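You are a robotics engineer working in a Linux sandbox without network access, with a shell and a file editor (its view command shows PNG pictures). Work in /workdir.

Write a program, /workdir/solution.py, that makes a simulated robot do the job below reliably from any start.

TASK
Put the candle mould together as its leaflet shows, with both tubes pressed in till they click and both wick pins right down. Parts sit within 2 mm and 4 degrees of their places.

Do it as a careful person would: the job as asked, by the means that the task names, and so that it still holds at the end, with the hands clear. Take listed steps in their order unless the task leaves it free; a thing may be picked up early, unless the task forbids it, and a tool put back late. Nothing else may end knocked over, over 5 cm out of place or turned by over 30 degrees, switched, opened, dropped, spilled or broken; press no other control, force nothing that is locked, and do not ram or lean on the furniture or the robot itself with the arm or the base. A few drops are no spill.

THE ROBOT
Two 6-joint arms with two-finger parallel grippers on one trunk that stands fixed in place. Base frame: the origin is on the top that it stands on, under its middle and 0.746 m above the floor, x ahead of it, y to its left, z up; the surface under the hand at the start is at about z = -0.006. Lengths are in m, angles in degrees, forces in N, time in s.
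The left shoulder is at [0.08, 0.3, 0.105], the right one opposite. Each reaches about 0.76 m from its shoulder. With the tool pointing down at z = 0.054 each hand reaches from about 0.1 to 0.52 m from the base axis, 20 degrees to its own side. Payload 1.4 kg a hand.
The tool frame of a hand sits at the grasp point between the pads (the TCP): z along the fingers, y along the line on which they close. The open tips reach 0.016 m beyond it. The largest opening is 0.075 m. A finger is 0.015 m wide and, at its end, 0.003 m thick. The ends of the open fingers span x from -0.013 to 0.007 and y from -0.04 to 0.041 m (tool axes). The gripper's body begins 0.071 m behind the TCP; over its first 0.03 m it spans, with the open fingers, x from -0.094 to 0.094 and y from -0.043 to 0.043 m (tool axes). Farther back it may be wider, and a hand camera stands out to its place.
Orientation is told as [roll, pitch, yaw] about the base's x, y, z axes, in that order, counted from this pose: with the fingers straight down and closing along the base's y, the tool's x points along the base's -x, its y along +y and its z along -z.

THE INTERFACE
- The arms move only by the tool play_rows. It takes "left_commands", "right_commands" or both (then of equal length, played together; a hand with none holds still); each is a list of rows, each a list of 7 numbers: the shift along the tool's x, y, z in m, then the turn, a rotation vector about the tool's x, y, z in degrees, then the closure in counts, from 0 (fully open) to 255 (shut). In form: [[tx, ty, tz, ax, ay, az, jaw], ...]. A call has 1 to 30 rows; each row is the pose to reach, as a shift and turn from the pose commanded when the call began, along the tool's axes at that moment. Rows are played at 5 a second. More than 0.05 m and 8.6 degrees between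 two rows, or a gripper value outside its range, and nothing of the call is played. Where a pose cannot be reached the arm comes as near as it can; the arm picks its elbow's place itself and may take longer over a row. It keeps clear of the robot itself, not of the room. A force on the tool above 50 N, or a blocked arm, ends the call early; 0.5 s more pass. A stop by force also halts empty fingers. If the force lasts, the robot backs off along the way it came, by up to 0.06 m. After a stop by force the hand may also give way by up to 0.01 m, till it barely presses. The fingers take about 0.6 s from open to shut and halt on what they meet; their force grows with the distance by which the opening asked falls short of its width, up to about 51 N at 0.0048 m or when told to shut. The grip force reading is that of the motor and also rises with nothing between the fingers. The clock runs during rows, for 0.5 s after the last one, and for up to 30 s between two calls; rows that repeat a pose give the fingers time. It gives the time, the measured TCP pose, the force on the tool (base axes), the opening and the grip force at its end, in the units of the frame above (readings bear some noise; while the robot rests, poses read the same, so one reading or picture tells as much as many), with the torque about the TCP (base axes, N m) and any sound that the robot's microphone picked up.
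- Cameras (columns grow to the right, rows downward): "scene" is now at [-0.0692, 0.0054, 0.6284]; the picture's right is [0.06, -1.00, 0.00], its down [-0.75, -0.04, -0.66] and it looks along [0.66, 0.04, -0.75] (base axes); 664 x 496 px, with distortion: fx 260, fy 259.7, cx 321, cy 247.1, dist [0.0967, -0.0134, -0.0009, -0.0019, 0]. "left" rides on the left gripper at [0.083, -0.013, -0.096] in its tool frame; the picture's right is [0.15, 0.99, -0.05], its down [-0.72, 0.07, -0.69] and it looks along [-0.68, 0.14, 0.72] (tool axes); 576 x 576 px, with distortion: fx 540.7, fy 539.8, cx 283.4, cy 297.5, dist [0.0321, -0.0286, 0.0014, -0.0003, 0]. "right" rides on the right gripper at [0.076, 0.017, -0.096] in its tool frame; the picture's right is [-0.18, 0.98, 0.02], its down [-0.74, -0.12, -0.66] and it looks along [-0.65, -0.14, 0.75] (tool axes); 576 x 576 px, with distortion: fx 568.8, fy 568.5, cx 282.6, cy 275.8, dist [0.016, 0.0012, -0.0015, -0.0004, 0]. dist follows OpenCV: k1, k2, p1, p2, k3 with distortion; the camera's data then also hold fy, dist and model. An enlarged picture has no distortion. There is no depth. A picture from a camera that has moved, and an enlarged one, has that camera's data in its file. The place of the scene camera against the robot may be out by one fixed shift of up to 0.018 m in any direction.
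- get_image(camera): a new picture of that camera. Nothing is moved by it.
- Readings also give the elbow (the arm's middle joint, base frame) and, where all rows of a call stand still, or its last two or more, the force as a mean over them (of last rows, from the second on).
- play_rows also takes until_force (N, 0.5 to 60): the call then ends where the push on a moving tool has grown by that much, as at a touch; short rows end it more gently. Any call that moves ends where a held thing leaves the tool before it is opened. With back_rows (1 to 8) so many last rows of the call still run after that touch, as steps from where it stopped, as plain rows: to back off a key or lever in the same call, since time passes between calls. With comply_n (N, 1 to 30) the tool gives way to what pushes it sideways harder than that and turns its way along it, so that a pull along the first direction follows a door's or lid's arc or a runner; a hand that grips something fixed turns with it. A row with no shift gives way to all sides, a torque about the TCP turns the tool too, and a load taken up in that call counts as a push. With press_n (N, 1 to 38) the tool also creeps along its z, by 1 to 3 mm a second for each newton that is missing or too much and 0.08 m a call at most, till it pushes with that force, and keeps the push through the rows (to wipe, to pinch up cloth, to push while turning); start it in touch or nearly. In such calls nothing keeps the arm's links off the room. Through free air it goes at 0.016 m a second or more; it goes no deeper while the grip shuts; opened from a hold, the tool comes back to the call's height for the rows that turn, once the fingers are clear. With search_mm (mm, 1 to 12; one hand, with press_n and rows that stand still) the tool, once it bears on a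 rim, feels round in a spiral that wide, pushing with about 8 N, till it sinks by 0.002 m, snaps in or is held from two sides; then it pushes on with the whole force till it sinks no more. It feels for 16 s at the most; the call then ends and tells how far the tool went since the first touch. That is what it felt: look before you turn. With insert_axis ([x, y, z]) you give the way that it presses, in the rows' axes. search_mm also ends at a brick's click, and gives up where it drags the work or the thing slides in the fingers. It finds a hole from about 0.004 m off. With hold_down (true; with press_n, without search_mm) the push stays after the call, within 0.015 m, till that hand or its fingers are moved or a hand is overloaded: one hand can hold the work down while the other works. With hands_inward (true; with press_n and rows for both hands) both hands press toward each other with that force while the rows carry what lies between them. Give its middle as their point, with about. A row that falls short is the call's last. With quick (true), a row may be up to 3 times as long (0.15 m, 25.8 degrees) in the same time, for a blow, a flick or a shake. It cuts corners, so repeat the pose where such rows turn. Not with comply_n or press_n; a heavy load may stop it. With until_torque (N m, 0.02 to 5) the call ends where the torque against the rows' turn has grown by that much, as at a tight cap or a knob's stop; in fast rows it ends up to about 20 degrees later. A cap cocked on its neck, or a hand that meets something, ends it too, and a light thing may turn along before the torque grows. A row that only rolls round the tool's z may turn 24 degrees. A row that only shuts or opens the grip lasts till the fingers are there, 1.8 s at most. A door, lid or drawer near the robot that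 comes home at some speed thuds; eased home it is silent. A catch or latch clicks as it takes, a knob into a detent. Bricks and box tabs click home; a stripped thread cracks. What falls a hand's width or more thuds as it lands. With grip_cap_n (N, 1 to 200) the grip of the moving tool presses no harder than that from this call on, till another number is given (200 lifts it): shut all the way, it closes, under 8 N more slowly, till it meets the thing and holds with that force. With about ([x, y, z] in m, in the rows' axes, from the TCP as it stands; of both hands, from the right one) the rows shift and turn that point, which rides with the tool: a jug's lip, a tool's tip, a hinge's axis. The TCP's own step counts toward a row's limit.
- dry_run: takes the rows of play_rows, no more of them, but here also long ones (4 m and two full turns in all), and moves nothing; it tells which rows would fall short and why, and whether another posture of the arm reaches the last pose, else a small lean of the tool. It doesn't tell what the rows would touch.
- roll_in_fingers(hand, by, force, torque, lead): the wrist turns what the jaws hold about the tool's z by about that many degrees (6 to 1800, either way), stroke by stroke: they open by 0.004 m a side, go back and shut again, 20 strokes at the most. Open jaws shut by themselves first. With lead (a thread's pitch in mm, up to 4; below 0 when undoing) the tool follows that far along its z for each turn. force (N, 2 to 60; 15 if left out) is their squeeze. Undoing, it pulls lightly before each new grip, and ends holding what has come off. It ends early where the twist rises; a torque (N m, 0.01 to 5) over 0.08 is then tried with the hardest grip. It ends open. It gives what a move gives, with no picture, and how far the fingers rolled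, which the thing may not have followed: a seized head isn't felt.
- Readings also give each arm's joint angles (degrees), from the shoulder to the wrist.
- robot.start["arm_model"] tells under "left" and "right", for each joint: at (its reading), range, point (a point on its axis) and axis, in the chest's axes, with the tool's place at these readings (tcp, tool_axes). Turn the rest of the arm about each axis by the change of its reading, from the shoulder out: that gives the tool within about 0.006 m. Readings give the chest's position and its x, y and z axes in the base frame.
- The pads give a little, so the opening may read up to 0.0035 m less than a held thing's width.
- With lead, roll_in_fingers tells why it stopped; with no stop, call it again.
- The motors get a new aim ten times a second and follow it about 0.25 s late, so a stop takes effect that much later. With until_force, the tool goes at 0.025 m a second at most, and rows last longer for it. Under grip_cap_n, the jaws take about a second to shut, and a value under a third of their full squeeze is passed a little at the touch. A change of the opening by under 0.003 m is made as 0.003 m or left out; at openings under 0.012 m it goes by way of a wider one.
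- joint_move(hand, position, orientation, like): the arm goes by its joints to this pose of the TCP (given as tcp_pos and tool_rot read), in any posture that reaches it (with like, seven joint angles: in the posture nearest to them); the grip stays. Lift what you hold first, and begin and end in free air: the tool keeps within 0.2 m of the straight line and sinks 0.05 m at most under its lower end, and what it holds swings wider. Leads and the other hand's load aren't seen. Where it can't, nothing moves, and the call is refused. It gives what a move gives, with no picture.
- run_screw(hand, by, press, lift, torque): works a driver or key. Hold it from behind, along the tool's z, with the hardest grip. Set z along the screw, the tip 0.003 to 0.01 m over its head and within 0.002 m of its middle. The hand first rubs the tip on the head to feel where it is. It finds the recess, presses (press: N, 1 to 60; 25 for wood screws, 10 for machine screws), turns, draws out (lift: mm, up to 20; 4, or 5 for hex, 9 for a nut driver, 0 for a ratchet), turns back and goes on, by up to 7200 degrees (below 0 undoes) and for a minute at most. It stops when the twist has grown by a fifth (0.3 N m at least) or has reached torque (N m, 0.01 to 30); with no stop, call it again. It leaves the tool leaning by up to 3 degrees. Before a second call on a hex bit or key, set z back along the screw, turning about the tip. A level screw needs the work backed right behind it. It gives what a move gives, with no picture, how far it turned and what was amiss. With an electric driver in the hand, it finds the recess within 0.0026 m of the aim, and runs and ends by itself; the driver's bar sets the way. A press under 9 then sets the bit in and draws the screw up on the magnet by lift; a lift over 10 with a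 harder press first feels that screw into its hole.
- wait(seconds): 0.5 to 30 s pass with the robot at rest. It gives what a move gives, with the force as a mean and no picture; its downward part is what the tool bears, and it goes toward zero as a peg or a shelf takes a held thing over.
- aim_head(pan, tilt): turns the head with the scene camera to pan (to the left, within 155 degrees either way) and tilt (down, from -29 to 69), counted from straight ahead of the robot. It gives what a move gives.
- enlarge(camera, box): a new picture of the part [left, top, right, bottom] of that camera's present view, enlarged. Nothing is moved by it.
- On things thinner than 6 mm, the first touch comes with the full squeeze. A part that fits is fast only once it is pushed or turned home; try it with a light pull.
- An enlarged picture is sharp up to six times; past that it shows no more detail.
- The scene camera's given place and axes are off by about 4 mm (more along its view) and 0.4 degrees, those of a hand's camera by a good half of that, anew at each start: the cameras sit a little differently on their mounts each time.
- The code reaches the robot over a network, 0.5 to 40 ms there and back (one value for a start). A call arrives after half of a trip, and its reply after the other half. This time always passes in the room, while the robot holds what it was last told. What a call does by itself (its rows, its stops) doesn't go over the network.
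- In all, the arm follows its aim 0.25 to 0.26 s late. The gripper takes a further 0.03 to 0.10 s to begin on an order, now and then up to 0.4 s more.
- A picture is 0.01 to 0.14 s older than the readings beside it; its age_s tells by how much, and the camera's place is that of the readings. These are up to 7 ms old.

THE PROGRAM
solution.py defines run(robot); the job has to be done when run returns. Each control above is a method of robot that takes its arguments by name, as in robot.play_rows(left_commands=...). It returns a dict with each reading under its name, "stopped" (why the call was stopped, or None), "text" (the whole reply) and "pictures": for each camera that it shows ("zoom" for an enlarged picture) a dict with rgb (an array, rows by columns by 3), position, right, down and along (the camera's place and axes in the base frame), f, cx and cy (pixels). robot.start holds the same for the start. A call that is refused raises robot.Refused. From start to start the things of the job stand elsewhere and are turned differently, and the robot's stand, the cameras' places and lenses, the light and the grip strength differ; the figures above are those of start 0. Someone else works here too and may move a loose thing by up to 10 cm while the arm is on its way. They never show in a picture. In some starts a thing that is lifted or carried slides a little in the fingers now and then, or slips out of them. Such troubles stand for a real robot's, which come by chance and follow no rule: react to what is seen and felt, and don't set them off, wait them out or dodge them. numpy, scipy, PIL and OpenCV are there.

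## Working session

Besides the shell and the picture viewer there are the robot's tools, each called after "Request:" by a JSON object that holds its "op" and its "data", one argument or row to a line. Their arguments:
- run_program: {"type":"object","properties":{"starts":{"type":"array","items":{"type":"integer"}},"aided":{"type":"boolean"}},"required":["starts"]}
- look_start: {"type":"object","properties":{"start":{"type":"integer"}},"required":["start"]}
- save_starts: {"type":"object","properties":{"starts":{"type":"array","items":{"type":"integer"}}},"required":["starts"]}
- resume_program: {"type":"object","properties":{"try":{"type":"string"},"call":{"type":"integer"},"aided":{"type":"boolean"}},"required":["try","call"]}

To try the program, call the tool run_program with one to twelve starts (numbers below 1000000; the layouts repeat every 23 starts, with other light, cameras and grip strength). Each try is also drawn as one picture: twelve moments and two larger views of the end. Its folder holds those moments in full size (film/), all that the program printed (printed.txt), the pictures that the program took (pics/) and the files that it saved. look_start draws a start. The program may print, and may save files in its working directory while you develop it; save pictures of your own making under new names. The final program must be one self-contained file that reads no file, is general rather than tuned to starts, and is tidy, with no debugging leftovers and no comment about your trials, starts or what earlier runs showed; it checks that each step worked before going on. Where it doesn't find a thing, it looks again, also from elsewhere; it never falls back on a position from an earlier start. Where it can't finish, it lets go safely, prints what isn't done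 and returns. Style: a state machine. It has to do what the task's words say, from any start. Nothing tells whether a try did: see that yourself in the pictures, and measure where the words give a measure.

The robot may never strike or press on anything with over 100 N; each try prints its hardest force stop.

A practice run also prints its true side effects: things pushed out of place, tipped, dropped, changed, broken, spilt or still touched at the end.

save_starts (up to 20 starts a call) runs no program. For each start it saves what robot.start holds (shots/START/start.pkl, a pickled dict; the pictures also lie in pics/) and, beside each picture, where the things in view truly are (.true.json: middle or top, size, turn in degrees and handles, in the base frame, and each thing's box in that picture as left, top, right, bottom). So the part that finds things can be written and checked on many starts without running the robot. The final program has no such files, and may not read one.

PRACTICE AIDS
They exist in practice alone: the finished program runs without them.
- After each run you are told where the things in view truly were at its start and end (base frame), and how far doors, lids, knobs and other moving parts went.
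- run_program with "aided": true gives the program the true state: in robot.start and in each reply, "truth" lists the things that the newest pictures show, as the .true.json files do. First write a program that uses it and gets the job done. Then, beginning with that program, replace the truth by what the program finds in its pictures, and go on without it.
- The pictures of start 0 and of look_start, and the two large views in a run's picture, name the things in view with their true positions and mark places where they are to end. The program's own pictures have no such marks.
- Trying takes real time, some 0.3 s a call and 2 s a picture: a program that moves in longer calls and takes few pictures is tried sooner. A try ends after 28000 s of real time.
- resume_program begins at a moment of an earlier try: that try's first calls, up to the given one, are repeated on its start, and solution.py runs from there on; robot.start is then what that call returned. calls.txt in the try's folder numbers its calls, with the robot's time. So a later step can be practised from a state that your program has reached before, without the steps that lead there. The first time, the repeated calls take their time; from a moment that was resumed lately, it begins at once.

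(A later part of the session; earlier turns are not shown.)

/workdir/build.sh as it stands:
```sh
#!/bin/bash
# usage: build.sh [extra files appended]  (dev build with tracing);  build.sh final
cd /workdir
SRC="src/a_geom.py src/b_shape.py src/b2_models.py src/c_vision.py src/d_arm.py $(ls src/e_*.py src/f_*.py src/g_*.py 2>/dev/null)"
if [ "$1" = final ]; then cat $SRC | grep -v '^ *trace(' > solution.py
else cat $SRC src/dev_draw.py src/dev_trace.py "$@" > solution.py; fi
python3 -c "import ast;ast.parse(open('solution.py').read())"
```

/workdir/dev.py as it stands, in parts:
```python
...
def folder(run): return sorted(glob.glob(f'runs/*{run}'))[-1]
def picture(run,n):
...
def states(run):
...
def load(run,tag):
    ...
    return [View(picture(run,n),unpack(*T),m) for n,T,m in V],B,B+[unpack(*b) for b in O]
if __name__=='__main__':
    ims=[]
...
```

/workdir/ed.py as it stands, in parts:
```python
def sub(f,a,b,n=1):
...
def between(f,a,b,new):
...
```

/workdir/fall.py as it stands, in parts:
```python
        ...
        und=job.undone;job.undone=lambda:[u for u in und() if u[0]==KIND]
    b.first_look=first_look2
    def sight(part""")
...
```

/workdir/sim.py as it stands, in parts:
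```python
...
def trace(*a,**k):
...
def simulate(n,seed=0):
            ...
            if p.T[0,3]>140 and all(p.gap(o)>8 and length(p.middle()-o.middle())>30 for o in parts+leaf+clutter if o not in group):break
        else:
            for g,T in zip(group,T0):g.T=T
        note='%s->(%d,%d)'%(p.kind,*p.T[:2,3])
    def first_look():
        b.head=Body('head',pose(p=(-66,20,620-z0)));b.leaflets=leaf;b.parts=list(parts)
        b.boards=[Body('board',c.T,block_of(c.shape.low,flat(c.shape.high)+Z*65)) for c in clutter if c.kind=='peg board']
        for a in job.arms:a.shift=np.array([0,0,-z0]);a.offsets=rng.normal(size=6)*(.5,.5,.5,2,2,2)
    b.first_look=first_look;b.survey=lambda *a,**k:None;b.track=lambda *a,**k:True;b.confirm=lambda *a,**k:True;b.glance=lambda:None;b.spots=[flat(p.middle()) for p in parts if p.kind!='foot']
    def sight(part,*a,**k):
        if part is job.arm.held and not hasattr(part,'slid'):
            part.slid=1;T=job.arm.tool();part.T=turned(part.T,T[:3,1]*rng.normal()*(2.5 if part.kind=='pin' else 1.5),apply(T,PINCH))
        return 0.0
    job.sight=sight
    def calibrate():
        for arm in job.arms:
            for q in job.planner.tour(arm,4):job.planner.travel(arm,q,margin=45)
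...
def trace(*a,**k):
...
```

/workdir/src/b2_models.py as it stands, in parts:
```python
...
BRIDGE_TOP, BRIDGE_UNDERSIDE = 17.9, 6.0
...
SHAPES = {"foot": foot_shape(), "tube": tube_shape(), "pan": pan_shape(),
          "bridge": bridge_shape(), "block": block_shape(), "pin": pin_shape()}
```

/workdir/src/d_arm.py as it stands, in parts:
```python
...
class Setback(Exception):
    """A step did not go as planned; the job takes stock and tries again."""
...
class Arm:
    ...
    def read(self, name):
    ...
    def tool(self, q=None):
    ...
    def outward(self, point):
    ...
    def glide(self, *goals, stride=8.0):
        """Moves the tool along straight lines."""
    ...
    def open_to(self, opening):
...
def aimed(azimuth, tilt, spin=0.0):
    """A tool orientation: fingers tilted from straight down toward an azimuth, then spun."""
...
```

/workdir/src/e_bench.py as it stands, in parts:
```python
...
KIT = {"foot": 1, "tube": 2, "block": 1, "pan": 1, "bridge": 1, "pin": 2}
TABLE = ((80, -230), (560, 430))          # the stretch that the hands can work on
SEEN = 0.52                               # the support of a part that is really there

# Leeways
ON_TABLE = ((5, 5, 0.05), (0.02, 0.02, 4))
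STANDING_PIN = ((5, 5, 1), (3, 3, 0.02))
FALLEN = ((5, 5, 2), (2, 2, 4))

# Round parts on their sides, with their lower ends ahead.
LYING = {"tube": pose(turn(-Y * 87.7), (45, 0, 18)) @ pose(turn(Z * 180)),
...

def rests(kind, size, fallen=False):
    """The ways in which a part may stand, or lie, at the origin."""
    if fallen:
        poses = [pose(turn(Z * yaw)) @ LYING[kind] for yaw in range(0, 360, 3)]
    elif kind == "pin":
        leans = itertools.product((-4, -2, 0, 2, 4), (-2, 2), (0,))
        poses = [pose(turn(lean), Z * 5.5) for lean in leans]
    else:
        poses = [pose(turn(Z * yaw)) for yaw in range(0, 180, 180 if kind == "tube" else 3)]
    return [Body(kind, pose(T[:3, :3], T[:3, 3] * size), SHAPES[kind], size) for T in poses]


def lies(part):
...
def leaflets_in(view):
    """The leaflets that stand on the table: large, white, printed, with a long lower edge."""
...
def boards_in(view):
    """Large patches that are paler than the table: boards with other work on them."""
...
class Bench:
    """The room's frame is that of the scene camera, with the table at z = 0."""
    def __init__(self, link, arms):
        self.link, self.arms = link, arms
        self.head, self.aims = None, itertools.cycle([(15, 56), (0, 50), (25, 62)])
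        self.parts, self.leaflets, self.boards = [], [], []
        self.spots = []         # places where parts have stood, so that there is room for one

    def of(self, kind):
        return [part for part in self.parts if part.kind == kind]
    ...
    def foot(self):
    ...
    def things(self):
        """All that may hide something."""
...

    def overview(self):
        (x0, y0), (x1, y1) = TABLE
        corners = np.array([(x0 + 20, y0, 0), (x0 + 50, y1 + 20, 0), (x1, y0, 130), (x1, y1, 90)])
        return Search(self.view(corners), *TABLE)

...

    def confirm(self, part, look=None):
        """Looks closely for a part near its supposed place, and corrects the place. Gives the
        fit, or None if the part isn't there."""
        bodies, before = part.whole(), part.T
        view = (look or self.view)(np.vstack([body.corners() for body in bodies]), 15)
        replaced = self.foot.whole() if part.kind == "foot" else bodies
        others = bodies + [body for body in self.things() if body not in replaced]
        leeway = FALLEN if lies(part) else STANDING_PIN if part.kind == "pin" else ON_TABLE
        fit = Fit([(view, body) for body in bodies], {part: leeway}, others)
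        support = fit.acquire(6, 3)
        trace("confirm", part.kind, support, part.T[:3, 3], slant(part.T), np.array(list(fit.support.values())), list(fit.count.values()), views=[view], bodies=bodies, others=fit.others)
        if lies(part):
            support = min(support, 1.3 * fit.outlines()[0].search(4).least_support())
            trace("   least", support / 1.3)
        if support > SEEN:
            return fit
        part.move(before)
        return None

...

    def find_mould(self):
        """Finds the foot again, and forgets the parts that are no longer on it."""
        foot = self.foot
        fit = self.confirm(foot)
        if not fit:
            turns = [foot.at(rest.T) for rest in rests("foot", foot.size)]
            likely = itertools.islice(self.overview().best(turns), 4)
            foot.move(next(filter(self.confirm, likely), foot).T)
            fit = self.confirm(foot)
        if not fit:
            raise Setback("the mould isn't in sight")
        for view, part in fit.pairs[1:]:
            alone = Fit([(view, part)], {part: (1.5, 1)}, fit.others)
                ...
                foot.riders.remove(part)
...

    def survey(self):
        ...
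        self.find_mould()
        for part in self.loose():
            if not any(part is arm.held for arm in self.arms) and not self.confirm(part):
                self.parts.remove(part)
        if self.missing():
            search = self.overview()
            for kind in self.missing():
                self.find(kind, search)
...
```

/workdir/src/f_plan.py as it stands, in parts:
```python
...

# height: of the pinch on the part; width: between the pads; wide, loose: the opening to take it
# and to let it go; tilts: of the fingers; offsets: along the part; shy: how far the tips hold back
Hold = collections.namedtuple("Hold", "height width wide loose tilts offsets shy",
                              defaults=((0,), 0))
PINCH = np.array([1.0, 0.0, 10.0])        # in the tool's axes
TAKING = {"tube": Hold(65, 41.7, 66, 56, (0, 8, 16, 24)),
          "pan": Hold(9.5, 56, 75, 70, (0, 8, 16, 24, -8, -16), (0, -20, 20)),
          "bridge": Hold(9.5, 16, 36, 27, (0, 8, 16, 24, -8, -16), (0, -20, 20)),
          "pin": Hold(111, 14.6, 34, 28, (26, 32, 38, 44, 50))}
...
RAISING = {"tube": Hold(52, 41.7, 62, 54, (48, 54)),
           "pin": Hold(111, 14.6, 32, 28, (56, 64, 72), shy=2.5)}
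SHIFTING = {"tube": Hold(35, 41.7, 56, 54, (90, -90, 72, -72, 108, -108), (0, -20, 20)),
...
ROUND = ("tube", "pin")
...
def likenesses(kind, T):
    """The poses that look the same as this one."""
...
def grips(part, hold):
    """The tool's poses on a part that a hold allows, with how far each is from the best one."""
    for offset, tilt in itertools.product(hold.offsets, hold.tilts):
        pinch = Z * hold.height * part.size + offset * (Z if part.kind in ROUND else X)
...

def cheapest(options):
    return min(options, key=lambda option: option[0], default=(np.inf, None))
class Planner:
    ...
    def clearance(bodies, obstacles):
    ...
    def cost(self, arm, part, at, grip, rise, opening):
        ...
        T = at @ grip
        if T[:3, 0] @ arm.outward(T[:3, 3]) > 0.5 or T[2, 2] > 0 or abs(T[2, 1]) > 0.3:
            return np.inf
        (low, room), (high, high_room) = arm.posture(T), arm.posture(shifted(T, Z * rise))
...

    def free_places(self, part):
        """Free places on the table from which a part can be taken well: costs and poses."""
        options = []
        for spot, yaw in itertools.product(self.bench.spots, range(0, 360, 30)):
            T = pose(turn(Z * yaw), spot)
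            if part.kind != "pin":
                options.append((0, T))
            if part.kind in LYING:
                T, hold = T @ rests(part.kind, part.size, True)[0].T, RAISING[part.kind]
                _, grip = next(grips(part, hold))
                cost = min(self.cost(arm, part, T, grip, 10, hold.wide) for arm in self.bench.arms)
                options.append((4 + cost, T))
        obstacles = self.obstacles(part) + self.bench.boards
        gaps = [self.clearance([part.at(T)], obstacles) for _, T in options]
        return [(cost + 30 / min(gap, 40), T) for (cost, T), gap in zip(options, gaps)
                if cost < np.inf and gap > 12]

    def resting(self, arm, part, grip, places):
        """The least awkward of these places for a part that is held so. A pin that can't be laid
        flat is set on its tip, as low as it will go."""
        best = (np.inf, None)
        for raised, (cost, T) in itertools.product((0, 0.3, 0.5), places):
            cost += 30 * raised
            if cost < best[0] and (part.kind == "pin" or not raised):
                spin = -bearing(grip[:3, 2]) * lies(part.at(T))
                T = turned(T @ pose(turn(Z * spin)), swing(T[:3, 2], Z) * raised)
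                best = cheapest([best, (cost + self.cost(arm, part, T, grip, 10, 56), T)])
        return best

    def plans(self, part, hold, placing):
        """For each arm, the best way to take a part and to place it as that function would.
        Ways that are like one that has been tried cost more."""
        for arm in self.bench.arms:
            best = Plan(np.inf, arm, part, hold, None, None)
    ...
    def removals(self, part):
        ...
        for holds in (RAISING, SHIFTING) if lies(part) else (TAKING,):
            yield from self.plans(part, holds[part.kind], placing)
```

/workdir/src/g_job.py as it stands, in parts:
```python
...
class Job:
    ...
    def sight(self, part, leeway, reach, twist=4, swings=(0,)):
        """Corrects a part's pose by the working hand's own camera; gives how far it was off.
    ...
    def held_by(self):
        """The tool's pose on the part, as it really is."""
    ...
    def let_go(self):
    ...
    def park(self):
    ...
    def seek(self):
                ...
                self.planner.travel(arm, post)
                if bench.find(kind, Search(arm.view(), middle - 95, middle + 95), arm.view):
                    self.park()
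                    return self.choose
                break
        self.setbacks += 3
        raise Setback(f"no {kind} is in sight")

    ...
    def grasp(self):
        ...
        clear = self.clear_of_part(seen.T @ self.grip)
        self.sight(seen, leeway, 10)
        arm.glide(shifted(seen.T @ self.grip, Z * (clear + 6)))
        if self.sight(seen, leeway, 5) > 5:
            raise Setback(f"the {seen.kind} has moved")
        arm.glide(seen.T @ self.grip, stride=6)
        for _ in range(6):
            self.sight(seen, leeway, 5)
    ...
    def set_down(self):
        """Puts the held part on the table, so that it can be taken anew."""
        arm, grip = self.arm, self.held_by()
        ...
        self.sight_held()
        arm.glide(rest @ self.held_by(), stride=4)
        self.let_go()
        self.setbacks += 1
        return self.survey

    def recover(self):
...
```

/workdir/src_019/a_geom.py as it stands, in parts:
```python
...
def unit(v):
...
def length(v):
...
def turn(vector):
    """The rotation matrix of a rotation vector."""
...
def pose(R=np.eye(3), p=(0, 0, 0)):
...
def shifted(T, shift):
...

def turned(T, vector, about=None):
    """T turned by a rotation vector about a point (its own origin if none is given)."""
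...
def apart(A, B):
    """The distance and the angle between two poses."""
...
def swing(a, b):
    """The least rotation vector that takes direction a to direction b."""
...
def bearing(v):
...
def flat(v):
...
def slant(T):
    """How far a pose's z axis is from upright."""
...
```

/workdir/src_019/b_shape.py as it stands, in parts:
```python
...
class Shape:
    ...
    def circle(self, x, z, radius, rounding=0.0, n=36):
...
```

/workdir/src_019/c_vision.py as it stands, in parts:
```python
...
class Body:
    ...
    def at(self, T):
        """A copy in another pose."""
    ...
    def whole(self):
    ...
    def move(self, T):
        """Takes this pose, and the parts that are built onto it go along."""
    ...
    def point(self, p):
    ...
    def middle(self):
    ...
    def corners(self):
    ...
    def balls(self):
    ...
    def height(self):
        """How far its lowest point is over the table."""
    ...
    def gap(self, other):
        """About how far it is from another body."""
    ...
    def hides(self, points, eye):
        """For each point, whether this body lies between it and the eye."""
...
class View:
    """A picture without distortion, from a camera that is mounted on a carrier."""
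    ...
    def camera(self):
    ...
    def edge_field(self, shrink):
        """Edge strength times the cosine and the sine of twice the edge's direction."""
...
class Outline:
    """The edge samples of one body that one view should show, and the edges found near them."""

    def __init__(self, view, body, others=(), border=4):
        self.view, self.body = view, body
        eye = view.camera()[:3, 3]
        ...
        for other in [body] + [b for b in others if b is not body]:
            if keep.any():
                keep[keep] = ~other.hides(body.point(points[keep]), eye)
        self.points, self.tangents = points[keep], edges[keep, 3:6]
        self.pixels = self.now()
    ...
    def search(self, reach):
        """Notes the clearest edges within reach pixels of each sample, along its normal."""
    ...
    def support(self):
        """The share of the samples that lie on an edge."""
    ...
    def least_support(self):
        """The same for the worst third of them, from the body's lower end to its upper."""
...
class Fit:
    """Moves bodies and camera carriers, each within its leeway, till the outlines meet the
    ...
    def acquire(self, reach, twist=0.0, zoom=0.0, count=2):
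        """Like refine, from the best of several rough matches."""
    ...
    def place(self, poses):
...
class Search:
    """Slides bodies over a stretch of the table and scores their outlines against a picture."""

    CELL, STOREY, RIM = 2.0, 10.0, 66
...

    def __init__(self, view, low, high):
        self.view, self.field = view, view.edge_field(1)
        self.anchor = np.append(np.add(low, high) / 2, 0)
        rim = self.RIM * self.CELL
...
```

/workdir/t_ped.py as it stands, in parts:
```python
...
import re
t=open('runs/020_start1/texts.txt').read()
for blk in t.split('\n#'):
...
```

View /workdir/v/a.jpg

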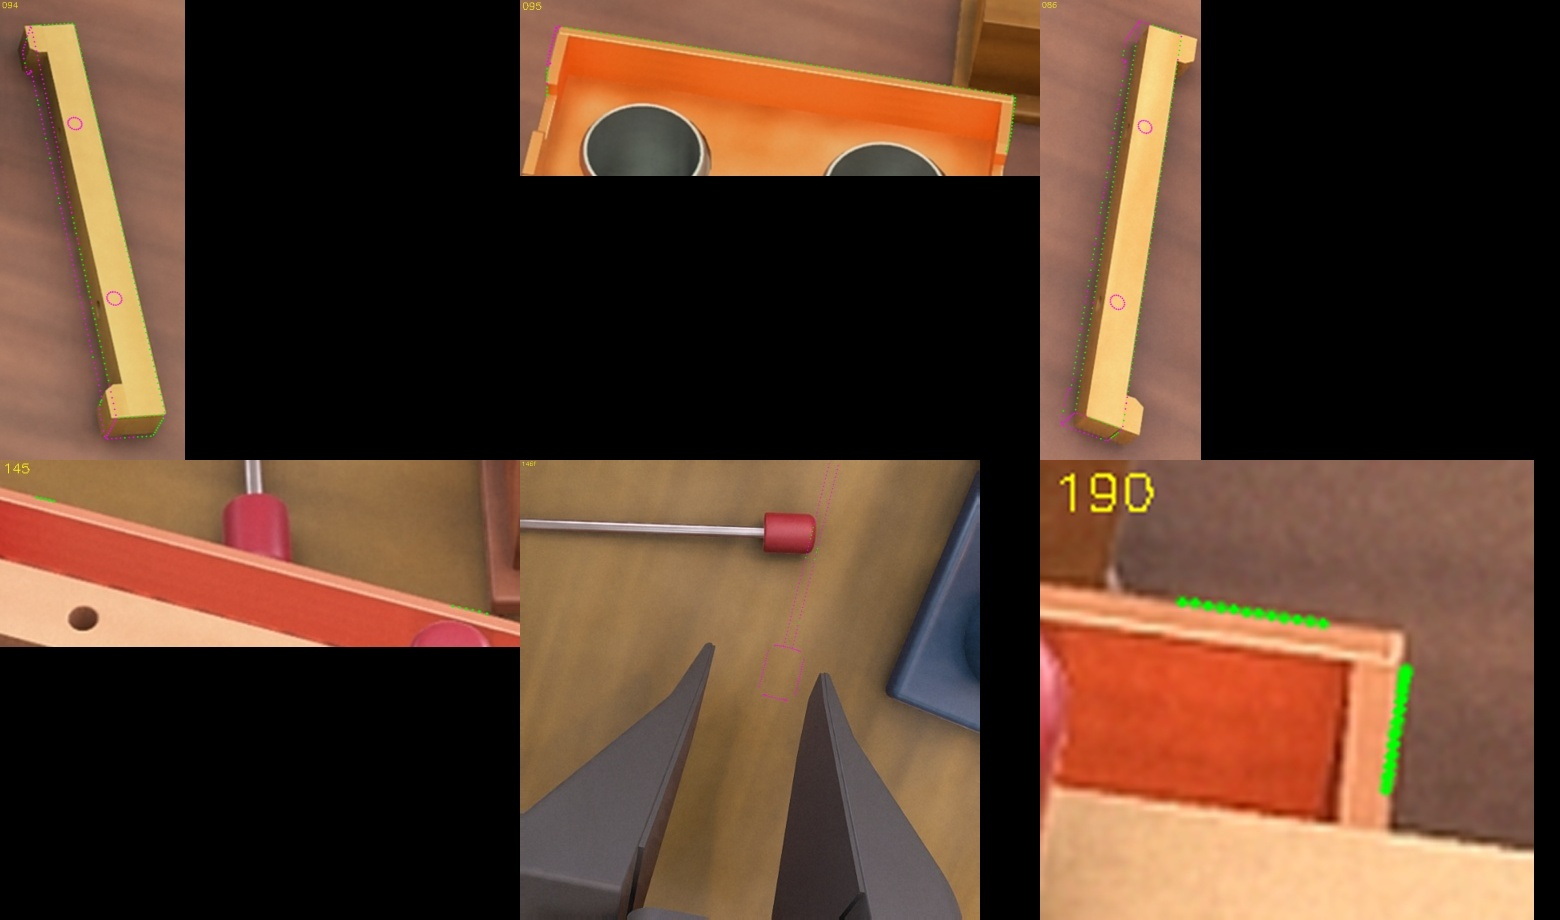

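```bash
cd /workdir && python3 - <<'E'
from ed import *
# vision
sub('c_vision.py','''    """The edge samples of one body that one view should show, and the edges found near them."""

    def __init__(self, view, body, others=(), border=4):''','''    """The edge samples of one body that one view should show, and the edges found near them.
    Samples within a halo (mm) of what stands in front of the body are left out."""

    def __init__(self, view, body, others=(), border=4, halo=0):''')
sub('c_vision.py','''            if keep.any():
                keep[keep] = ~other.hides(body.point(points[keep]), eye)
''','''            for shift in {0} if other is body else {-halo, halo}:
                if keep.any():
                    probes = points[keep] + shift * unit(across[keep])
                    keep[keep] = ~other.hides(body.point(probes), eye)
''')
sub('c_vision.py','''    """Slides bodies over a stretch of the table and scores their outlines against a picture."""
''','''    """Slides bodies over a stretch of the table and scores their outlines against those edges
    in a picture that don't belong to known bodies."""
''')
sub('c_vision.py','''    def __init__(self, view, low, high):
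        self.view, self.field = view, view.edge_field(1)
''','''    def __init__(self, view, known, low, high):
        self.view, self.field = view, view.edge_field(1)
        for body in known:
            radius = int(2.5 * view.focal[0] / length(body.middle() - view.camera()[:3, 3])) + 1
            for pixel in Outline(view, body, known).pixels.round().astype(int).tolist():
                cv2.circle(self.field, pixel, radius, (0, 0), -1)
''')
# bench
between('e_bench.py','# Round parts on their sides','def rests(','''# Parts that have fallen over: on their sides, and the bridge also on its back.
LYING = {"tube": [pose(turn(Y * 87.7), (-45, 0, 18))],
         "pin": [pose(turn(Y * 86.8), (-80, 0, 1.6))],
         "bridge": [pose(turn(X * 90), (0, 12, 8)), pose(turn(X * 180), Z * BRIDGE_TOP)]}


''')
sub('e_bench.py',"poses = [pose(turn(Z * yaw)) @ LYING[kind] for yaw in range(0, 360, 3)]","poses = [pose(turn(Z * yaw)) @ T for T in LYING[kind] for yaw in range(0, 360, 3)]")
sub('e_bench.py',"return Search(self.view(corners), *TABLE)","return Search(self.view(corners), known, *TABLE)")
sub('e_bench.py',"def overview(self):","def overview(self, known=()):")
sub('e_bench.py',"search = self.overview()\n","search = self.overview(self.parts)\n")
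sub('e_bench.py','''so that there is room for one
''','''so that there is room for one
        self.doubted = []       # parts that the head took to be there, but no hand could take
''')
between('e_bench.py','''    def confirm(self''','''    def find_mould''','''    def confirm(self, part, view=None):
        """Looks closely for a part near its supposed place, and corrects the place. Gives the
        fit, or None if the part isn't there."""
        bodies, before = part.whole(), part.T
        view = view or self.view(np.vstack([body.corners() for body in bodies]), 15)
        replaced = self.foot.whole() if part.kind == "foot" else bodies
        others = [body for body in self.things() if body not in replaced]
        leeway = FALLEN if lies(part) else STANDING_PIN if part.kind == "pin" else ON_TABLE
        fit = Fit([(view, body) for body in bodies], {part: leeway}, bodies + others)
        supports = [fit.acquire(6, 3)]
        if not part.riders:
            outline = Outline(view, part, others, halo=2).search(4)
            supports += [outline.support()] + [1.3 * outline.least_support()] * lies(part)
        trace("confirm", part.kind, min(supports), part.T[:3, 3], slant(part.T), np.array(supports), np.array(list(fit.support.values())), list(fit.count.values()), views=[view], bodies=bodies, others=fit.others)
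        if min(supports) > SEEN:
            return fit
        part.move(before)
        return None

    def screened(self, part):
        """Whether most of a part is hidden from the head."""
        points, eye = part.balls()[0], self.head.T[:3, 3]
        hidden = [body.hides(points, eye) for body in self.things() if body is not part]
        return np.any(hidden, axis=0).mean() > 0.7

    def vacant(self, part):
        """Whether nothing known takes up the part's place; only pins may stand in their block."""
        return all(length(part.middle() - other.middle()) > 8
                   and part.gap(other) > (-6 if lies(part) or other in self.boards else -1)
                   for other in self.parts + self.leaflets + self.boards
                   if {part.kind, other.kind} != {"pin", "block"} or lies(part))

    def doubt(self, part):
        self.parts.remove(part)
        self.doubted.append(part)

    def find(self, kind, search, by_hand=False):
        """Adds a part of this kind, if the search shows one that isn't known yet."""
        def credible(part):
            doubts = sum(other.kind == kind and length(other.middle() - part.middle()) < 20
                         for other in self.doubted)
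            return self.vacant(part) and (by_hand or doubts < 2 and not self.screened(part))

        best, found = 0, None
        for fallen in (False, True)[:1 + (kind in LYING)]:
            likely = filter(credible, search.best(rests(kind, self.foot.size, fallen)))
            for part in itertools.islice(likely, 0 if best > CLEAR else 5 if fallen else 10):
                fit = self.confirm(part, search.view if by_hand else None)
                if fit and credible(part):
                    best, found = max((best, found), (*fit.support.values(), part),
                                      key=lambda option: option[0])
                    break
        if found:
            self.parts.append(found)
            self.spots.append(flat(found.middle()))
        return bool(found)

''')
sub('e_bench.py','''SEEN = 0.52                               # the support of a part that is really there
''','''SEEN, CLEAR = 0.52, 0.66                  # the support of a part that is there: least, and usual
''')
sub('e_bench.py','''            if not any(part is arm.held for arm in self.arms) and not self.confirm(part):
                self.parts.remove(part)
''','''            held = any(part is arm.held for arm in self.arms)
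            if not (held or self.screened(part) or self.confirm(part)):
                self.parts.remove(part)
''')
# planner
between('f_plan.py','# height: of the pinch','PINCH =','''# height: of the pinch on the part; width: between the pads; wide, loose: the opening to take it
# and to let it go; tilts: of the fingers; offsets: along the part; shy: how far the tips hold
# back; rolls: of the whole grip about the part's long axis
Hold = collections.namedtuple("Hold", "height width wide loose tilts offsets shy rolls",
                              defaults=((0,), 0, (0,)))
''')
sub('f_plan.py','''           "pin": Hold(111, 14.6, 32, 28, (56, 64, 72), shy=2.5)}''','''           "bridge": Hold(12, 16, 34, 21, (0, 16, -16), (0, -20, 20), 1.5, (90, -90, 180)),
           "pin": Hold(111, 14.6, 32, 28, (56, 64, 72), shy=2.5)}''')
between('f_plan.py','''    for offset, tilt in itertools.product(hold.offsets, hold.tilts):''','def cheapest','''    for offset, tilt, roll in itertools.product(hold.offsets, hold.tilts, hold.rolls):
        pinch = Z * hold.height * part.size + offset * (Z if part.kind in ROUND else X)
        yield (abs(abs(tilt) - hold.tilts[0]) / 25 + abs(offset) / 15,
               pose(turn(X * roll) @ aimed(0, tilt), pinch) @ pose(p=-PINCH - Z * hold.shy))


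''')
sub('f_plan.py','''        if T[:3, 0] @ arm.outward(T[:3, 3]) > 0.5 or T[2, 2] > 0 or abs(T[2, 1]) > 0.3:
''','''        if (T[:3, 0] @ arm.outward(T[:3, 3]) > 0.5 or T[2, 2] > 0
                or abs(T[2, 1]) > (0.3 if part.kind in ROUND else 0.94)):
''')
between('f_plan.py','''    def free_places(self''','''    def plans(self''','''    def free_places(self, part):
        """Free places on the table from which a part can be taken well: costs and poses."""
        options = []
        for spot, yaw in itertools.product(self.bench.spots, range(0, 360, 30)):
            T = pose(turn(Z * yaw), spot)
            if part.kind != "pin":
                options.append((0, T))
            if part.kind in LYING:
                T, hold = T @ scaled(LYING[part.kind][0], part.size), RAISING[part.kind]
                _, grip = cheapest(pair for pair in grips(part, hold) if (T @ pair[1])[2, 2] < -0.5)
                cost = min(self.cost(arm, part, T, grip, 10, hold.wide) for arm in self.bench.arms)
                options.append((20 + cost, T))
        obstacles = self.obstacles(part) + self.bench.boards
        gaps = [self.clearance([part.at(T)], obstacles) for _, T in options]
        return [(cost + 30 / min(gap, 40), T) for (cost, T), gap in zip(options, gaps)
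                if cost < np.inf and gap > 12]

    def resting(self, arm, part, grip, places):
        """The least awkward of these places for a part that is held so. Where the hand can't get
        low enough, the part is left tipped by a share of the way, and settles by itself."""
        best, shares = (np.inf, None), {"bridge": (0, 0.27), "pin": (0, 0.3, 0.6)}
        for tipped, (cost, T) in itertools.product(shares.get(part.kind, (0,)), places):
            cost += 20 * tipped
            if cost < best[0]:
                if part.kind in ROUND and lies(part.at(T)):
                    T = T @ pose(turn(Z * -bearing(grip[:3, 2])))
                T = turned(T, swing((T @ grip)[:3, 2], -Z) * tipped)
                T = shifted(T, -Z * part.at(T).height())
                opening = RAISING.get(part.kind, TAKING[part.kind]).loose
                best = cheapest([best, (cost + self.cost(arm, part, T, grip, 10, opening), T)])
        return best

''')
sub('f_plan.py','''            yield from self.plans(part, holds[part.kind], placing)
''','''            if part.kind in holds:
                yield from self.plans(part, holds[part.kind], placing)
''')
sub('a_geom.py','''def turned(T, vector''','''def scaled(T, size):
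    return pose(T[:3, :3], T[:3, 3] * size)


def turned(T, vector''')
sub('e_bench.py',"pose(T[:3, :3], T[:3, 3] * size), SHAPES","scaled(T, size), SHAPES")
# job
sub('g_job.py','''                if bench.find(kind, Search(arm.view(), middle - 95, middle + 95), arm.view):
''','''                search = Search(arm.view(), bench.parts, middle - 95, middle + 95)
                if bench.find(kind, search, by_hand=True):
''')
sub('g_job.py','''                self.setbacks += 3
                raise Setback(f"no {kind} can be taken")''','''                self.setbacks += 2
                self.bench.doubt(parts[0])
                raise Setback(f"no {kind} can be taken")''')
sub('g_job.py','''        self.sight(seen, leeway, 10)
''','''        try:
            self.sight(seen, leeway, 10)
        except Setback:
            self.bench.doubt(self.part)
            raise
''')
sub('g_job.py','''        arm.glide(rest @ self.held_by(), stride=4)
        self.let_go()
''','''        arm.glide(rest @ self.held_by(), stride=4)
        arm.open_to(max(self.hold.loose, arm.opening() + 5))
        arm.glide(arm.tool() @ pose(p=-Z * 20), stride=4)
        self.let_go()
''')
s=open('fall.py').read()
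s=s.replace("b.first_look=first_look2","b.first_look=first_look2;b.doubt=lambda p:None")
open('fall.py','w').write(s)
E
export OMP_NUM_THREADS=1; timeout 570 python3 fall.py bridge 0 22 | cut -c1-220
```

```text
1 0 (284,-50) 138 ok 14s 638 {'peg board': (3, 'lift:bridge')} br_L c35.7 t164 [rest 113] br_L c14.7 t90 [rest 24] brL c6.3 t8
0 0 (345,-18) 165 ok 15s 612  br_L c36.8 t164 [rest 113] br_L c14.8 t90 [rest 24] brL c7.1 t0
2 0 (286,17) -32 FAIL 2s 36  [ridge can be taken] []
3 0 (240,-52) -141 ok 16s 473  br_L c13.2 t90 [rest 24] brL c6.1 t8
4 0 (301,-101) -165 ok 16s 632 {'minute wheel': (6, 'set_down:bridge'), 'peg board': (8, 'lift:bridge')} br_L c34.3 t164 [rest 113] br_L c14.0 t90 [rest 24] brL c6.0 t8
5 0 (320,-50) 111 FAIL 7s 271  br_L c14.1 t90 [rest 24] [ridge can be taken]
7 0 (234,2) 65 FAIL 5s 259  br_L c36.5 t164 [rest 113] [ridge can be taken]
6 0 (277,-35) -30 ok 13s 654  br_L c38.6 t164 [rest 112] br_L c17.3 t90 [rest 24] brL c9.2 t0
8 0 (196,-34) 17 FAIL 5s 256  br_L c16.8 t90 [rest 24] [ridge can be taken]
9 0 (400,24) 33 FAIL 6s 186  br_R c67.1 t164 [e is no place to put the b] [right arm has no clear way] [] []
11 0 (255,-26) -131 FAIL 11s 257  br_L c12.8 t90 [rest 24] [ridge can be taken]
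10 0 (293,-93) 87 ok 14s 649 {'peg board': (14, 'grasp:bridge')} br_L c38.9 t164 [rest 112] br_L c14.4 t90 [rest 24] brL c7.0 t8
13 0 (299,70) -177 ok 11s 511 {'leaflet': (13, 'lift:bridge')} br_L c17.0 t90 [rest 24] brL c9.4 t8
12 0 (256,-112) -114 ok 14s 464  br_L c12.7 t90 [rest 24] brL c6.0 t8
14 0 (325,-109) -90 ok 12s 461  br_L c14.3 t90 [rest 24] brL c6.7 t8
15 0 (208,-15) -171 ok 15s 638  br_L c34.6 t164 [rest 112] br_L c14.8 t90 [rest 24] brL c7.3 t0
16 0 (334,-59) -159 FAIL 8s 250 {'minute wheel': (8, 'grasp:bridge'), 'peg board': (14, 'lift:bridge')} br_L c15.7 t90 [rest 24] [ridge can be taken]
18 0 (246,-27) -159 ok 14s 650  br_L c34.8 t164 [rest 113] br_L c19.4 t90 [rest 24] brL c7.5 t0
17 0 (189,146) -93 ok 22s 852  br_L c35.4 t164 [rest 113] br_L c14.6 t90 [rest 24] br_R c12.5 t8 [rest 0] brL c6.0 t0
19 0 (250,-99) 83 FAIL 11s 449 {'peg board': (14, 'grasp:bridge')} br_L c37.2 t164 [rest 112] br_L c14.5 t90 [rest 24] [ridge can be taken]
21 0 (242,-32) -48 FAIL 7s 260  br_L c15.7 t90 [rest 24] [ridge can be taken]
22 0 (354,-11) -84 FAIL 1s 36  [ridge can be taken] []
20 0 (185,-69) 53 ok 17s 703  br_L c36.1 t164 [rest 113] br_R c16.1 t90 [rest 24] brL c6.8 t16
```

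```bash
cd /workdir && python3 - <<'E'
from ed import *
sub('g_job.py','''        self.let_go()
        self.setbacks += 1
''','''        self.let_go()
        self.park()
        self.bench.parts.remove(self.part)
        self.setbacks += 1
''')
sub('g_job.py','so that it can be taken anew.','so that it can be found and taken anew.')
s=open('sim.py').read()
s=s.replace("b.survey=lambda *a,**k:None;","b.survey=resurvey;").replace("    def first_look():","""    def resurvey():
        p=job.part
        if p and p not in b.parts:
            m=flat(p.middle());o=[r.T for f in (0,1)[p.kind=='pin':1+(p.kind in LYING)] for r in rests(p.kind,p.size,f)]
            if p.kind in ROUND:T=min(o,key=lambda T:length(T[:3,2]-p.T[:3,2]))
            else:T=min([L for T in o for L in likenesses(p.kind,T)],key=lambda T:apart(T,p.T)[1])
            p.T=shifted(T,m-flat(p.at(T).middle()));b.parts.append(p)
    def first_look():""",1)
open('sim.py','w').write(s)
E
export OMP_NUM_THREADS=1; for k in bridge pin tube; do timeout 570 python3 fall.py $k 0 22 > v/f$k.txt; grep -c " ok " v/f$k.txt;  grep -E "FAIL|\(-[0-9]+, '|\[[^r]|\[r[^e]" v/f$k.txt | cut -c1-200; done
```

```text
20
2 0 (286,17) -32 FAIL 2s 36  [ridge can be taken] []
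9 0 (400,24) 33 FAIL 6s 186  br_R c67.1 t164 [e is no place to put the b] [right arm has no clear way] [] []
22 0 (354,-11) -84 FAIL 2s 36  [ridge can be taken] []
21
0 0 (404,150) -156 FAIL 2s 36  [in can be taken] []
12 0 (373,4) 90 FAIL 2s 36  [in can be taken] []
23
```

```bash
cd /workdir && cat > t_rank2.py <<'E'
exec(open('dev.py').read().split('if __name__')[0])
import re
for run,kind,xy in [('020_start0','pin',(535,-18)),('020_start3','pin',(440,41)),('020_start6','pin',(414,108)),('020_start11','tube',(316,232)),('021_start0','pin',(442,141)),('021_start3','bridge',(267,-54)),('021_start6','pin',(401,124)),('021_start11','tube',(381,205)),('021_start14','bridge',(166,-150))]:
    calls=[l for l in open(folder(run)+'/texts.txt') if re.match(r'#\d+ (get_image|enlarge)',l)]
    ov=[i+1 for i,l in enumerate(calls) if 'scene' in l and 'box' in l and (lambda b:b[2]-b[0])(eval(l[l.index('{'):])['box'])>330]
    S=states(run);tag=[t for t in S if S[t][0][0][1][0]=='head' and S[t][0][0][0]>ov[-1]][0]
    V,B,O=load(run,tag);b=Bench(None,[]);b.head=V[0].carrier
    v0=View(picture(run,1),b.head,np.eye(4));b.leaflets=list(leaflets_in(v0));b.boards=list(boards_in(v0))
    b.parts=[o for o in O if o.kind in KIT and (o is not B[0] or o.kind!=kind) and not (o.kind==kind and (lies(o) or kind=='bridge'))]
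    t=time.time();s=Search(View(picture(run,ov[-1]),b.head,np.eye(4)),b.parts,*TABLE);out=[]
    for p in itertools.islice(filter(lambda p:b.vacant(p) and not b.screened(p),s.best(rests(kind,b.foot.size,True))),6):
        out.append('%s(%d,%d s%d)'%('*'*int(length(p.middle()[:2]-xy)<22),*p.middle()[:2],slant(p.T)))
    print(run,kind,xy,*out,'%.0fs'%(time.time()-t))
E
python3 t_rank2.py; cp runs/021_start11/film/$(ls runs/021_start11/film | tail -1) /dev/null; ls runs/021_start11/film | tail -3
```

```text
09_624s.png
10_743s.png
11_837s.pngTraceback (most recent call last):
  File "/workdir/t_rank2.py", line 6, in <module>
    S=states(run);tag=[t for t in S if S[t][0][0][1][0]=='head' and S[t][0][0][0]>ov[-1]][0]
                                                                                  ~~^^^^
IndexError: list index out of range
```

```bash
cd /workdir && grep -E "^#[0-9]+ enlarge.*scene" runs/020_start0/texts.txt | head -3; sed -i 's/>330\]/>=(lambda b:b[2]-b[0])(eval(calls[1][calls[1].index("{"):])["box"])-12]/' t_rank2.py && python3 t_rank2.py
```

```text
#5 enlarge {'camera': 'scene', 'box': [182, 151, 474, 369]}
#6 enlarge {'camera': 'scene', 'box': [282, 214, 393, 297]}
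#7 enlarge {'camera': 'scene', 'box': [283, 214, 394, 297]}
020_start0 pin (535, -18) *(533,-21 s86) (507,405 s86) (539,419 s86) *(550,-4 s86) (561,431 s86) (509,66 s86) 1s
020_start3 pin (440, 41) (204,421 s86) (388,409 s86) (266,417 s86) (389,425 s86) (444,351 s86) (267,437 s86) 1s
020_start6 pin (414, 108) *(415,111 s86) (471,150 s86) (476,146 s86) *(402,113 s86) (195,-186 s86) (193,-196 s86) 1s
020_start11 tube (316, 232) *(303,235 s87) (76,329 s87) (76,337 s87) *(309,237 s87) (196,383 s87) *(303,228 s87) 1s
021_start0 pin (442, 141) (509,405 s86) (539,419 s86) (559,429 s86) (509,66 s86) (531,416 s86) (512,410 s86) 1s
021_start3 bridge (267, -54) *(269,-51 s89) (392,-145 s89) (382,-145 s89) (336,-145 s89) (312,-145 s89) *(271,-43 s89) 2s
021_start6 pin (401, 124) *(402,126 s86) (193,-190 s86) (168,401 s86) (164,391 s86) *(413,133 s86) (184,-248 s86) 1s
021_start11 tube (381, 205) (76,335 s87) (364,183 s87) (77,342 s87) (196,383 s87) (357,232 s87) (179,339 s87) 1s
021_start14 bridge (166, -150) *(165,-148 s89) *(165,-137 s89) *(168,-131 s89) (500,69 s89) *(155,-136 s89) (506,101 s89) 2s
```

```bash
cd /workdir && export OMP_NUM_THREADS=1; timeout 200 python3 sim.py 4 5 && ./build.sh src/dev_drop.py && cp -r src src_022
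```

```text
4 0  ok 49s 1478 
5 0  ok 53s 1468 
```

Request:
{"op": "run_program", "data": {
  "starts": [0,3,6,11,14]
}}

```text
start 0: the program ran to its end; ended at 754 s after 347 calls; force stops 0; side effects: mould tube on the floor; picture: runs/022_start0/film.png
truly, at the start (base frame, m): candle mould foot middle [0.3, 0.073, 0.007], turned -85.0 degrees; copper pouring pan middle [0.413, 0.263, 0.005], turned -92.0 degrees; wooden wick bridge middle [0.364, -0.043, 0.003], turned 6.0 degrees; wick pin middle [0.387, 0.099, 0.056], turned -62.0 degrees; wick pin middle [0.409, 0.062, 0.056], turned -62.0 degrees; tin mould tube middle [0.295, 0.278, 0.032], turned -72.0 degrees; tin mould tube middle [0.196, 0.169, 0.032], turned -89.0 degrees; small wheel middle [0.397, -0.266, 0.034], turned -83.0 degrees; blue steel anchor middle [0.488, -0.253, 0.031], turned -83.0 degrees; peg board middle [0.378, -0.217, 0.01], turned -83.0 degrees; minute wheel middle [0.385, -0.166, 0.034], turned -83.0 degrees; great wheel middle [0.287, -0.228, 0.034], turned -83.0 degrees; clock back plate middle [0.384, -0.431, 0.058], turned -83.0 degrees; escape wheel middle [0.477, -0.157, 0.034], turned -83.0 degrees; candle mould leaflet middle [0.575, 0.206, 0.117], turned -79.0 degrees; wick pin block middle [0.399, 0.081, 0.013], turned 28.0 degrees
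truly, at the end (base frame, m): candle mould foot middle [0.3, 0.073, 0.007], turned -85.0 degrees; copper pouring pan middle [0.413, 0.263, 0.005], turned -92.0 degrees; wooden wick bridge middle [0.364, -0.043, 0.003], turned 6.0 degrees; wick pin middle [0.387, 0.099, 0.056], turned -62.0 degrees; wick pin middle [0.409, 0.062, 0.056], turned -62.0 degrees; tin mould tube middle [0.297, 0.105, 0.046], turned -128.0 degrees; clock back plate middle [0.384, -0.431, 0.058], turned -83.0 degrees; great wheel middle [0.287, -0.228, 0.034], turned -83.0 degrees; small wheel middle [0.397, -0.266, 0.034], turned -83.0 degrees; peg board middle [0.378, -0.217, 0.01], turned -83.0 degrees; clock dial middle [0.48, -0.603, 0.0], turned -70.0 degrees; minute wheel middle [0.385, -0.166, 0.034], turned -83.0 degrees; blue steel anchor middle [0.488, -0.253, 0.031], turned -83.0 degrees
Setback in grasp: the left hand doesn't see the tube
Setback in carry: the held thing left the tool
Setback in seek: no tube is in sight
Setback in seek: no tube is in sight
Setback in seek: no tube is in sight
Setback in choose: no tube can be taken
Not done: 1 of 2 tube seats still to fill.
Not done: 1 of 1 pan seats still to fill.
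Not done: 1 of 1 bridge seats still to fill.
Not done: 2 of 2 pin seats still to fill.

start 3: the program ran to its end; ended at 975 s after 594 calls; force stops 0; side effects: wick pin was dropped, not set down; picture: runs/022_start3/film.png
truly, at the start (base frame, m): candle mould foot middle [0.307, 0.062, 0.007], turned -86.0 degrees; copper pouring pan middle [0.438, 0.125, 0.006], turned -137.0 degrees; wooden wick bridge middle [0.251, -0.107, 0.004], turned -4.0 degrees; wick pin middle [0.439, -0.003, 0.058], turned -78.0 degrees; wick pin middle [0.445, -0.049, 0.058], turned -85.0 degrees; tin mould tube middle [0.198, 0.212, 0.034], turned -58.0 degrees; tin mould tube middle [0.314, 0.266, 0.034], turned -126.0 degrees; small wheel middle [0.368, -0.282, 0.03], turned -90.0 degrees; blue steel anchor middle [0.448, -0.28, 0.031], turned -90.0 degrees; peg board middle [0.356, -0.238, 0.009], turned -90.0 degrees; minute wheel middle [0.368, -0.194, 0.03], turned -90.0 degrees; escape wheel middle [0.449, -0.195, 0.03], turned -90.0 degrees; great wheel middle [0.276, -0.238, 0.03], turned -90.0 degrees; clock back plate middle [0.315, -0.45, 0.05], turned -85.0 degrees; clockwork leaflet middle [0.59, -0.477, 0.121], turned -93.0 degrees; wick pin block middle [0.443, -0.027, 0.014], turned 5.0 degrees
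truly, at the end (base frame, m): candle mould foot middle [0.307, 0.062, 0.007], turned -86.0 degrees; copper pouring pan middle [0.307, 0.062, 0.09], turned 94.0 degrees; wooden wick bridge middle [0.307, 0.062, 0.097], turned -86.0 degrees; wick pin middle [0.397, 0.014, 0.029], turned 66.0 degrees; wick pin middle [0.309, 0.03, 0.068], turned -140.0 degrees; tin mould tube middle [0.309, 0.03, 0.047], turned -108.0 degrees; tin mould tube middle [0.305, 0.095, 0.047], turned -134.0 degrees; clock back plate middle [0.315, -0.45, 0.05], turned -85.0 degrees; small wheel middle [0.368, -0.282, 0.03], turned -90.0 degrees; great wheel middle [0.276, -0.238, 0.03], turned -90.0 degrees; blue steel anchor middle [0.448, -0.28, 0.031], turned -90.0 degrees; peg board middle [0.356, -0.238, 0.009], turned -90.0 degrees; minute wheel middle [0.368, -0.194, 0.03], turned -90.0 degrees; clock dial middle [0.391, -0.672, 0.001], turned -56.0 degrees; clockwork leaflet middle [0.59, -0.477, 0.121], turned -93.0 degrees; escape wheel middle [0.449, -0.195, 0.03], turned -90.0 degrees
Setback in carry: the held thing left the tool
Setback in carry: the held thing left the tool
Setback in approach: the left arm was stopped: out of reach
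Setback in grasp: the right hand doesn't see the pin
Setback in choose: no pin can be taken
Setback in choose: no pin can be taken
Setback in choose: no pin can be taken
Setback in choose: no pin can be taken
Not done: 1 of 2 pin seats still to fill.

start 6: the program ran to its end; ended at 863 s after 576 calls; force stops 0; side effects: none; picture: runs/022_start6/film.png
truly, at the start (base frame, m): candle mould foot middle [0.258, 0.09, 0.012], turned -94.0 degrees; copper pouring pan middle [0.376, 0.187, 0.01], turned -101.0 degrees; wooden wick bridge middle [0.256, -0.073, 0.008], turned 17.0 degrees; wick pin middle [0.386, 0.043, 0.061], turned -75.0 degrees; wick pin middle [0.399, 0.002, 0.061], turned -75.0 degrees; tin mould tube middle [0.232, 0.198, 0.038], turned -92.0 degrees; tin mould tube middle [0.393, 0.31, 0.038], turned -62.0 degrees; blue steel anchor middle [0.393, -0.287, 0.035], turned -98.0 degrees; small wheel middle [0.313, -0.278, 0.035], turned -98.0 degrees; escape wheel middle [0.405, -0.202, 0.035], turned -98.0 degrees; minute wheel middle [0.325, -0.19, 0.035], turned -98.0 degrees; peg board middle [0.308, -0.232, 0.014], turned -98.0 degrees; great wheel middle [0.228, -0.222, 0.035], turned -98.0 degrees; clockwork leaflet middle [0.557, -0.441, 0.131], turned -92.0 degrees; clock back plate middle [0.288, -0.447, 0.057], turned -82.0 degrees; candle mould leaflet middle [0.568, 0.145, 0.131], turned -92.0 degrees
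truly, at the end (base frame, m): candle mould foot middle [0.258, 0.09, 0.012], turned -94.0 degrees; copper pouring pan middle [0.258, 0.09, 0.092], turned 86.0 degrees; wooden wick bridge middle [0.258, 0.089, 0.099], turned -94.0 degrees; wick pin middle [0.256, 0.058, 0.07], turned -135.0 degrees; wick pin middle [0.261, 0.121, 0.07], turned -104.0 degrees; tin mould tube middle [0.256, 0.059, 0.051], turned -109.0 degrees; tin mould tube middle [0.26, 0.122, 0.051], turned -3.0 degrees; clock back plate middle [0.288, -0.447, 0.057], turned -82.0 degrees; small wheel middle [0.313, -0.278, 0.035], turned -98.0 degrees; clock dial middle [0.334, -0.608, 0.005], turned -114.0 degrees; blue steel anchor middle [0.393, -0.287, 0.035], turned -98.0 degrees; great wheel middle [0.228, -0.222, 0.035], turned -98.0 degrees; peg board middle [0.308, -0.232, 0.014], turned -98.0 degrees; minute wheel middle [0.325, -0.19, 0.035], turned -98.0 degrees; clockwork leaflet middle [0.557, -0.441, 0.131], turned -92.0 degrees; escape wheel middle [0.405, -0.202, 0.035], turned -98.0 degrees
Setback in grasp: the left hand doesn't see the tube
Setback in lift: the left arm was stopped: stopped in row 6 (left hand): the held thing left the tool; the commanded pose is now the measured one
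Setback in carry: the held thing left the tool
The candle mould is put together.

start 11: the program ran to its end; ended at 975 s after 425 calls; force stops 0; side effects: mould tube was dropped, not set down; picture: runs/022_start11/film.png
truly, at the start (base frame, m): candle mould foot middle [0.296, 0.094, 0.012], turned -99.0 degrees; copper pouring pan middle [0.423, 0.154, 0.01], turned -84.0 degrees; wooden wick bridge middle [0.243, -0.059, 0.008], turned -19.0 degrees; wick pin middle [0.444, -0.014, 0.069], turned -102.0 degrees; wick pin middle [0.435, -0.063, 0.069], turned -102.0 degrees; tin mould tube middle [0.281, 0.229, 0.042], turned -81.0 degrees; tin mould tube middle [0.346, 0.249, 0.042], turned -68.0 degrees; blue steel anchor middle [0.393, -0.321, 0.035], turned -99.0 degrees; escape wheel middle [0.407, -0.237, 0.033], turned -99.0 degrees; small wheel middle [0.314, -0.31, 0.033], turned -99.0 degrees; minute wheel middle [0.328, -0.223, 0.033], turned -99.0 degrees; peg board middle [0.309, -0.265, 0.013], turned -99.0 degrees; great wheel middle [0.23, -0.252, 0.033], turned -99.0 degrees; clock back plate middle [0.297, -0.476, 0.055], turned -89.0 degrees; clockwork leaflet middle [0.537, -0.509, 0.129], turned -99.0 degrees; wick pin block middle [0.44, -0.039, 0.02], turned -13.0 degrees
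truly, at the end (base frame, m): candle mould foot middle [0.296, 0.094, 0.012], turned -100.0 degrees; copper pouring pan middle [0.425, 0.154, 0.01], turned -86.0 degrees; wooden wick bridge middle [0.243, -0.059, 0.008], turned -19.0 degrees; wick pin middle [0.444, -0.014, 0.069], turned -102.0 degrees; wick pin middle [0.435, -0.063, 0.069], turned -102.0 degrees; tin mould tube middle [0.302, 0.13, 0.057], turned -92.0 degrees; tin mould tube middle [0.381, 0.204, 0.037], turned -80.0 degrees; clock back plate middle [0.297, -0.476, 0.055], turned -89.0 degrees; small wheel middle [0.314, -0.31, 0.033], turned -99.0 degrees; blue steel anchor middle [0.393, -0.321, 0.035], turned -99.0 degrees; great wheel middle [0.23, -0.252, 0.033], turned -99.0 degrees; peg board middle [0.309, -0.265, 0.013], turned -99.0 degrees; minute wheel middle [0.328, -0.223, 0.033], turned -99.0 degrees; clockwork leaflet middle [0.537, -0.509, 0.129], turned -99.0 degrees; escape wheel middle [0.407, -0.237, 0.033], turned -99.0 degrees; clock dial middle [0.318, -0.689, 0.004], turned -106.0 degrees
Setback in carry: the held thing left the tool
Setback in seek: no tube is in sight
Setback in seek: no tube is in sight
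Setback in seek: no tube is in sight
Setback in seek: no tube is in sight
Not done: 1 of 2 tube seats still to fill.
Not done: 1 of 1 pan seats still to fill.
Not done: 1 of 1 bridge seats still to fill.
Not done: 2 of 2 pin seats still to fill.

start 14: the program ran to its end; ended at 889 s after 578 calls; force stops 0; side effects: none; picture: runs/022_start14/film.png
truly, at the start (base frame, m): candle mould foot middle [0.261, 0.03, 0.011], turned -94.0 degrees; copper pouring pan middle [0.424, 0.122, 0.009], turned -97.0 degrees; wooden wick bridge middle [0.164, -0.124, 0.007], turned 25.0 degrees; wick pin middle [0.418, -0.013, 0.06], turned -110.0 degrees; wick pin middle [0.402, -0.057, 0.06], turned -110.0 degrees; tin mould tube middle [0.24, 0.182, 0.036], turned -70.0 degrees; tin mould tube middle [0.299, 0.187, 0.036], turned -101.0 degrees; escape wheel middle [0.374, -0.273, 0.037], turned -101.0 degrees; blue steel anchor middle [0.356, -0.364, 0.036], turned -101.0 degrees; minute wheel middle [0.287, -0.255, 0.037], turned -101.0 degrees; small wheel middle [0.27, -0.35, 0.037], turned -101.0 degrees; peg board middle [0.266, -0.3, 0.014], turned -101.0 degrees; great wheel middle [0.18, -0.284, 0.037], turned -101.0 degrees; clockwork leaflet middle [0.487, -0.554, 0.122], turned -99.0 degrees; wick pin block middle [0.412, -0.034, 0.017], turned -20.0 degrees; clock back plate middle [0.232, -0.509, 0.06], turned -110.0 degrees
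truly, at the end (base frame, m): candle mould foot middle [0.261, 0.03, 0.011], turned -94.0 degrees; copper pouring pan middle [0.262, 0.031, 0.091], turned -94.0 degrees; wooden wick bridge middle [0.182, 0.131, 0.017], turned 157.0 degrees; wick pin middle [0.24, 0.166, 0.011], turned -34.0 degrees; wick pin middle [0.139, 0.118, 0.032], turned 128.0 degrees; tin mould tube middle [0.259, -0.001, 0.049], turned -102.0 degrees; tin mould tube middle [0.264, 0.062, 0.049], turned -117.0 degrees; small wheel middle [0.27, -0.35, 0.037], turned -101.0 degrees; clock back plate middle [0.232, -0.509, 0.06], turned -110.0 degrees; blue steel anchor middle [0.356, -0.364, 0.036], turned -101.0 degrees; great wheel middle [0.18, -0.284, 0.037], turned -101.0 degrees; peg board middle [0.266, -0.3, 0.014], turned -101.0 degrees; minute wheel middle [0.287, -0.255, 0.037], turned -101.0 degrees; escape wheel middle [0.374, -0.273, 0.037], turned -101.0 degrees; clockwork leaflet middle [0.487, -0.554, 0.122], turned -99.0 degrees; clock dial middle [0.252, -0.707, 0.004], turned -79.0 degrees
Setback in carry: the held thing left the tool
Setback in carry: the held thing left the tool
Setback in lift: the pin isn't where it was
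Setback in enter: the pin doesn't enter its seat
Setback in survey: the mould isn't in sight
Setback in survey: the mould isn't in sight
Setback in survey: the mould isn't in sight
Setback in survey: the mould isn't in sight
Setback in survey: the mould isn't in sight
Setback in survey: the mould isn't in sight
Setback in survey: the mould isn't in sight
Setback in survey: the mould isn't in sight
Setback in survey: the mould isn't in sight
Setback in survey: the mould isn't in sight
Setback in survey: the mould isn't in sight
Setback in survey: the mould isn't in sight
Not done: 1 of 2 pin seats still to fill.
```

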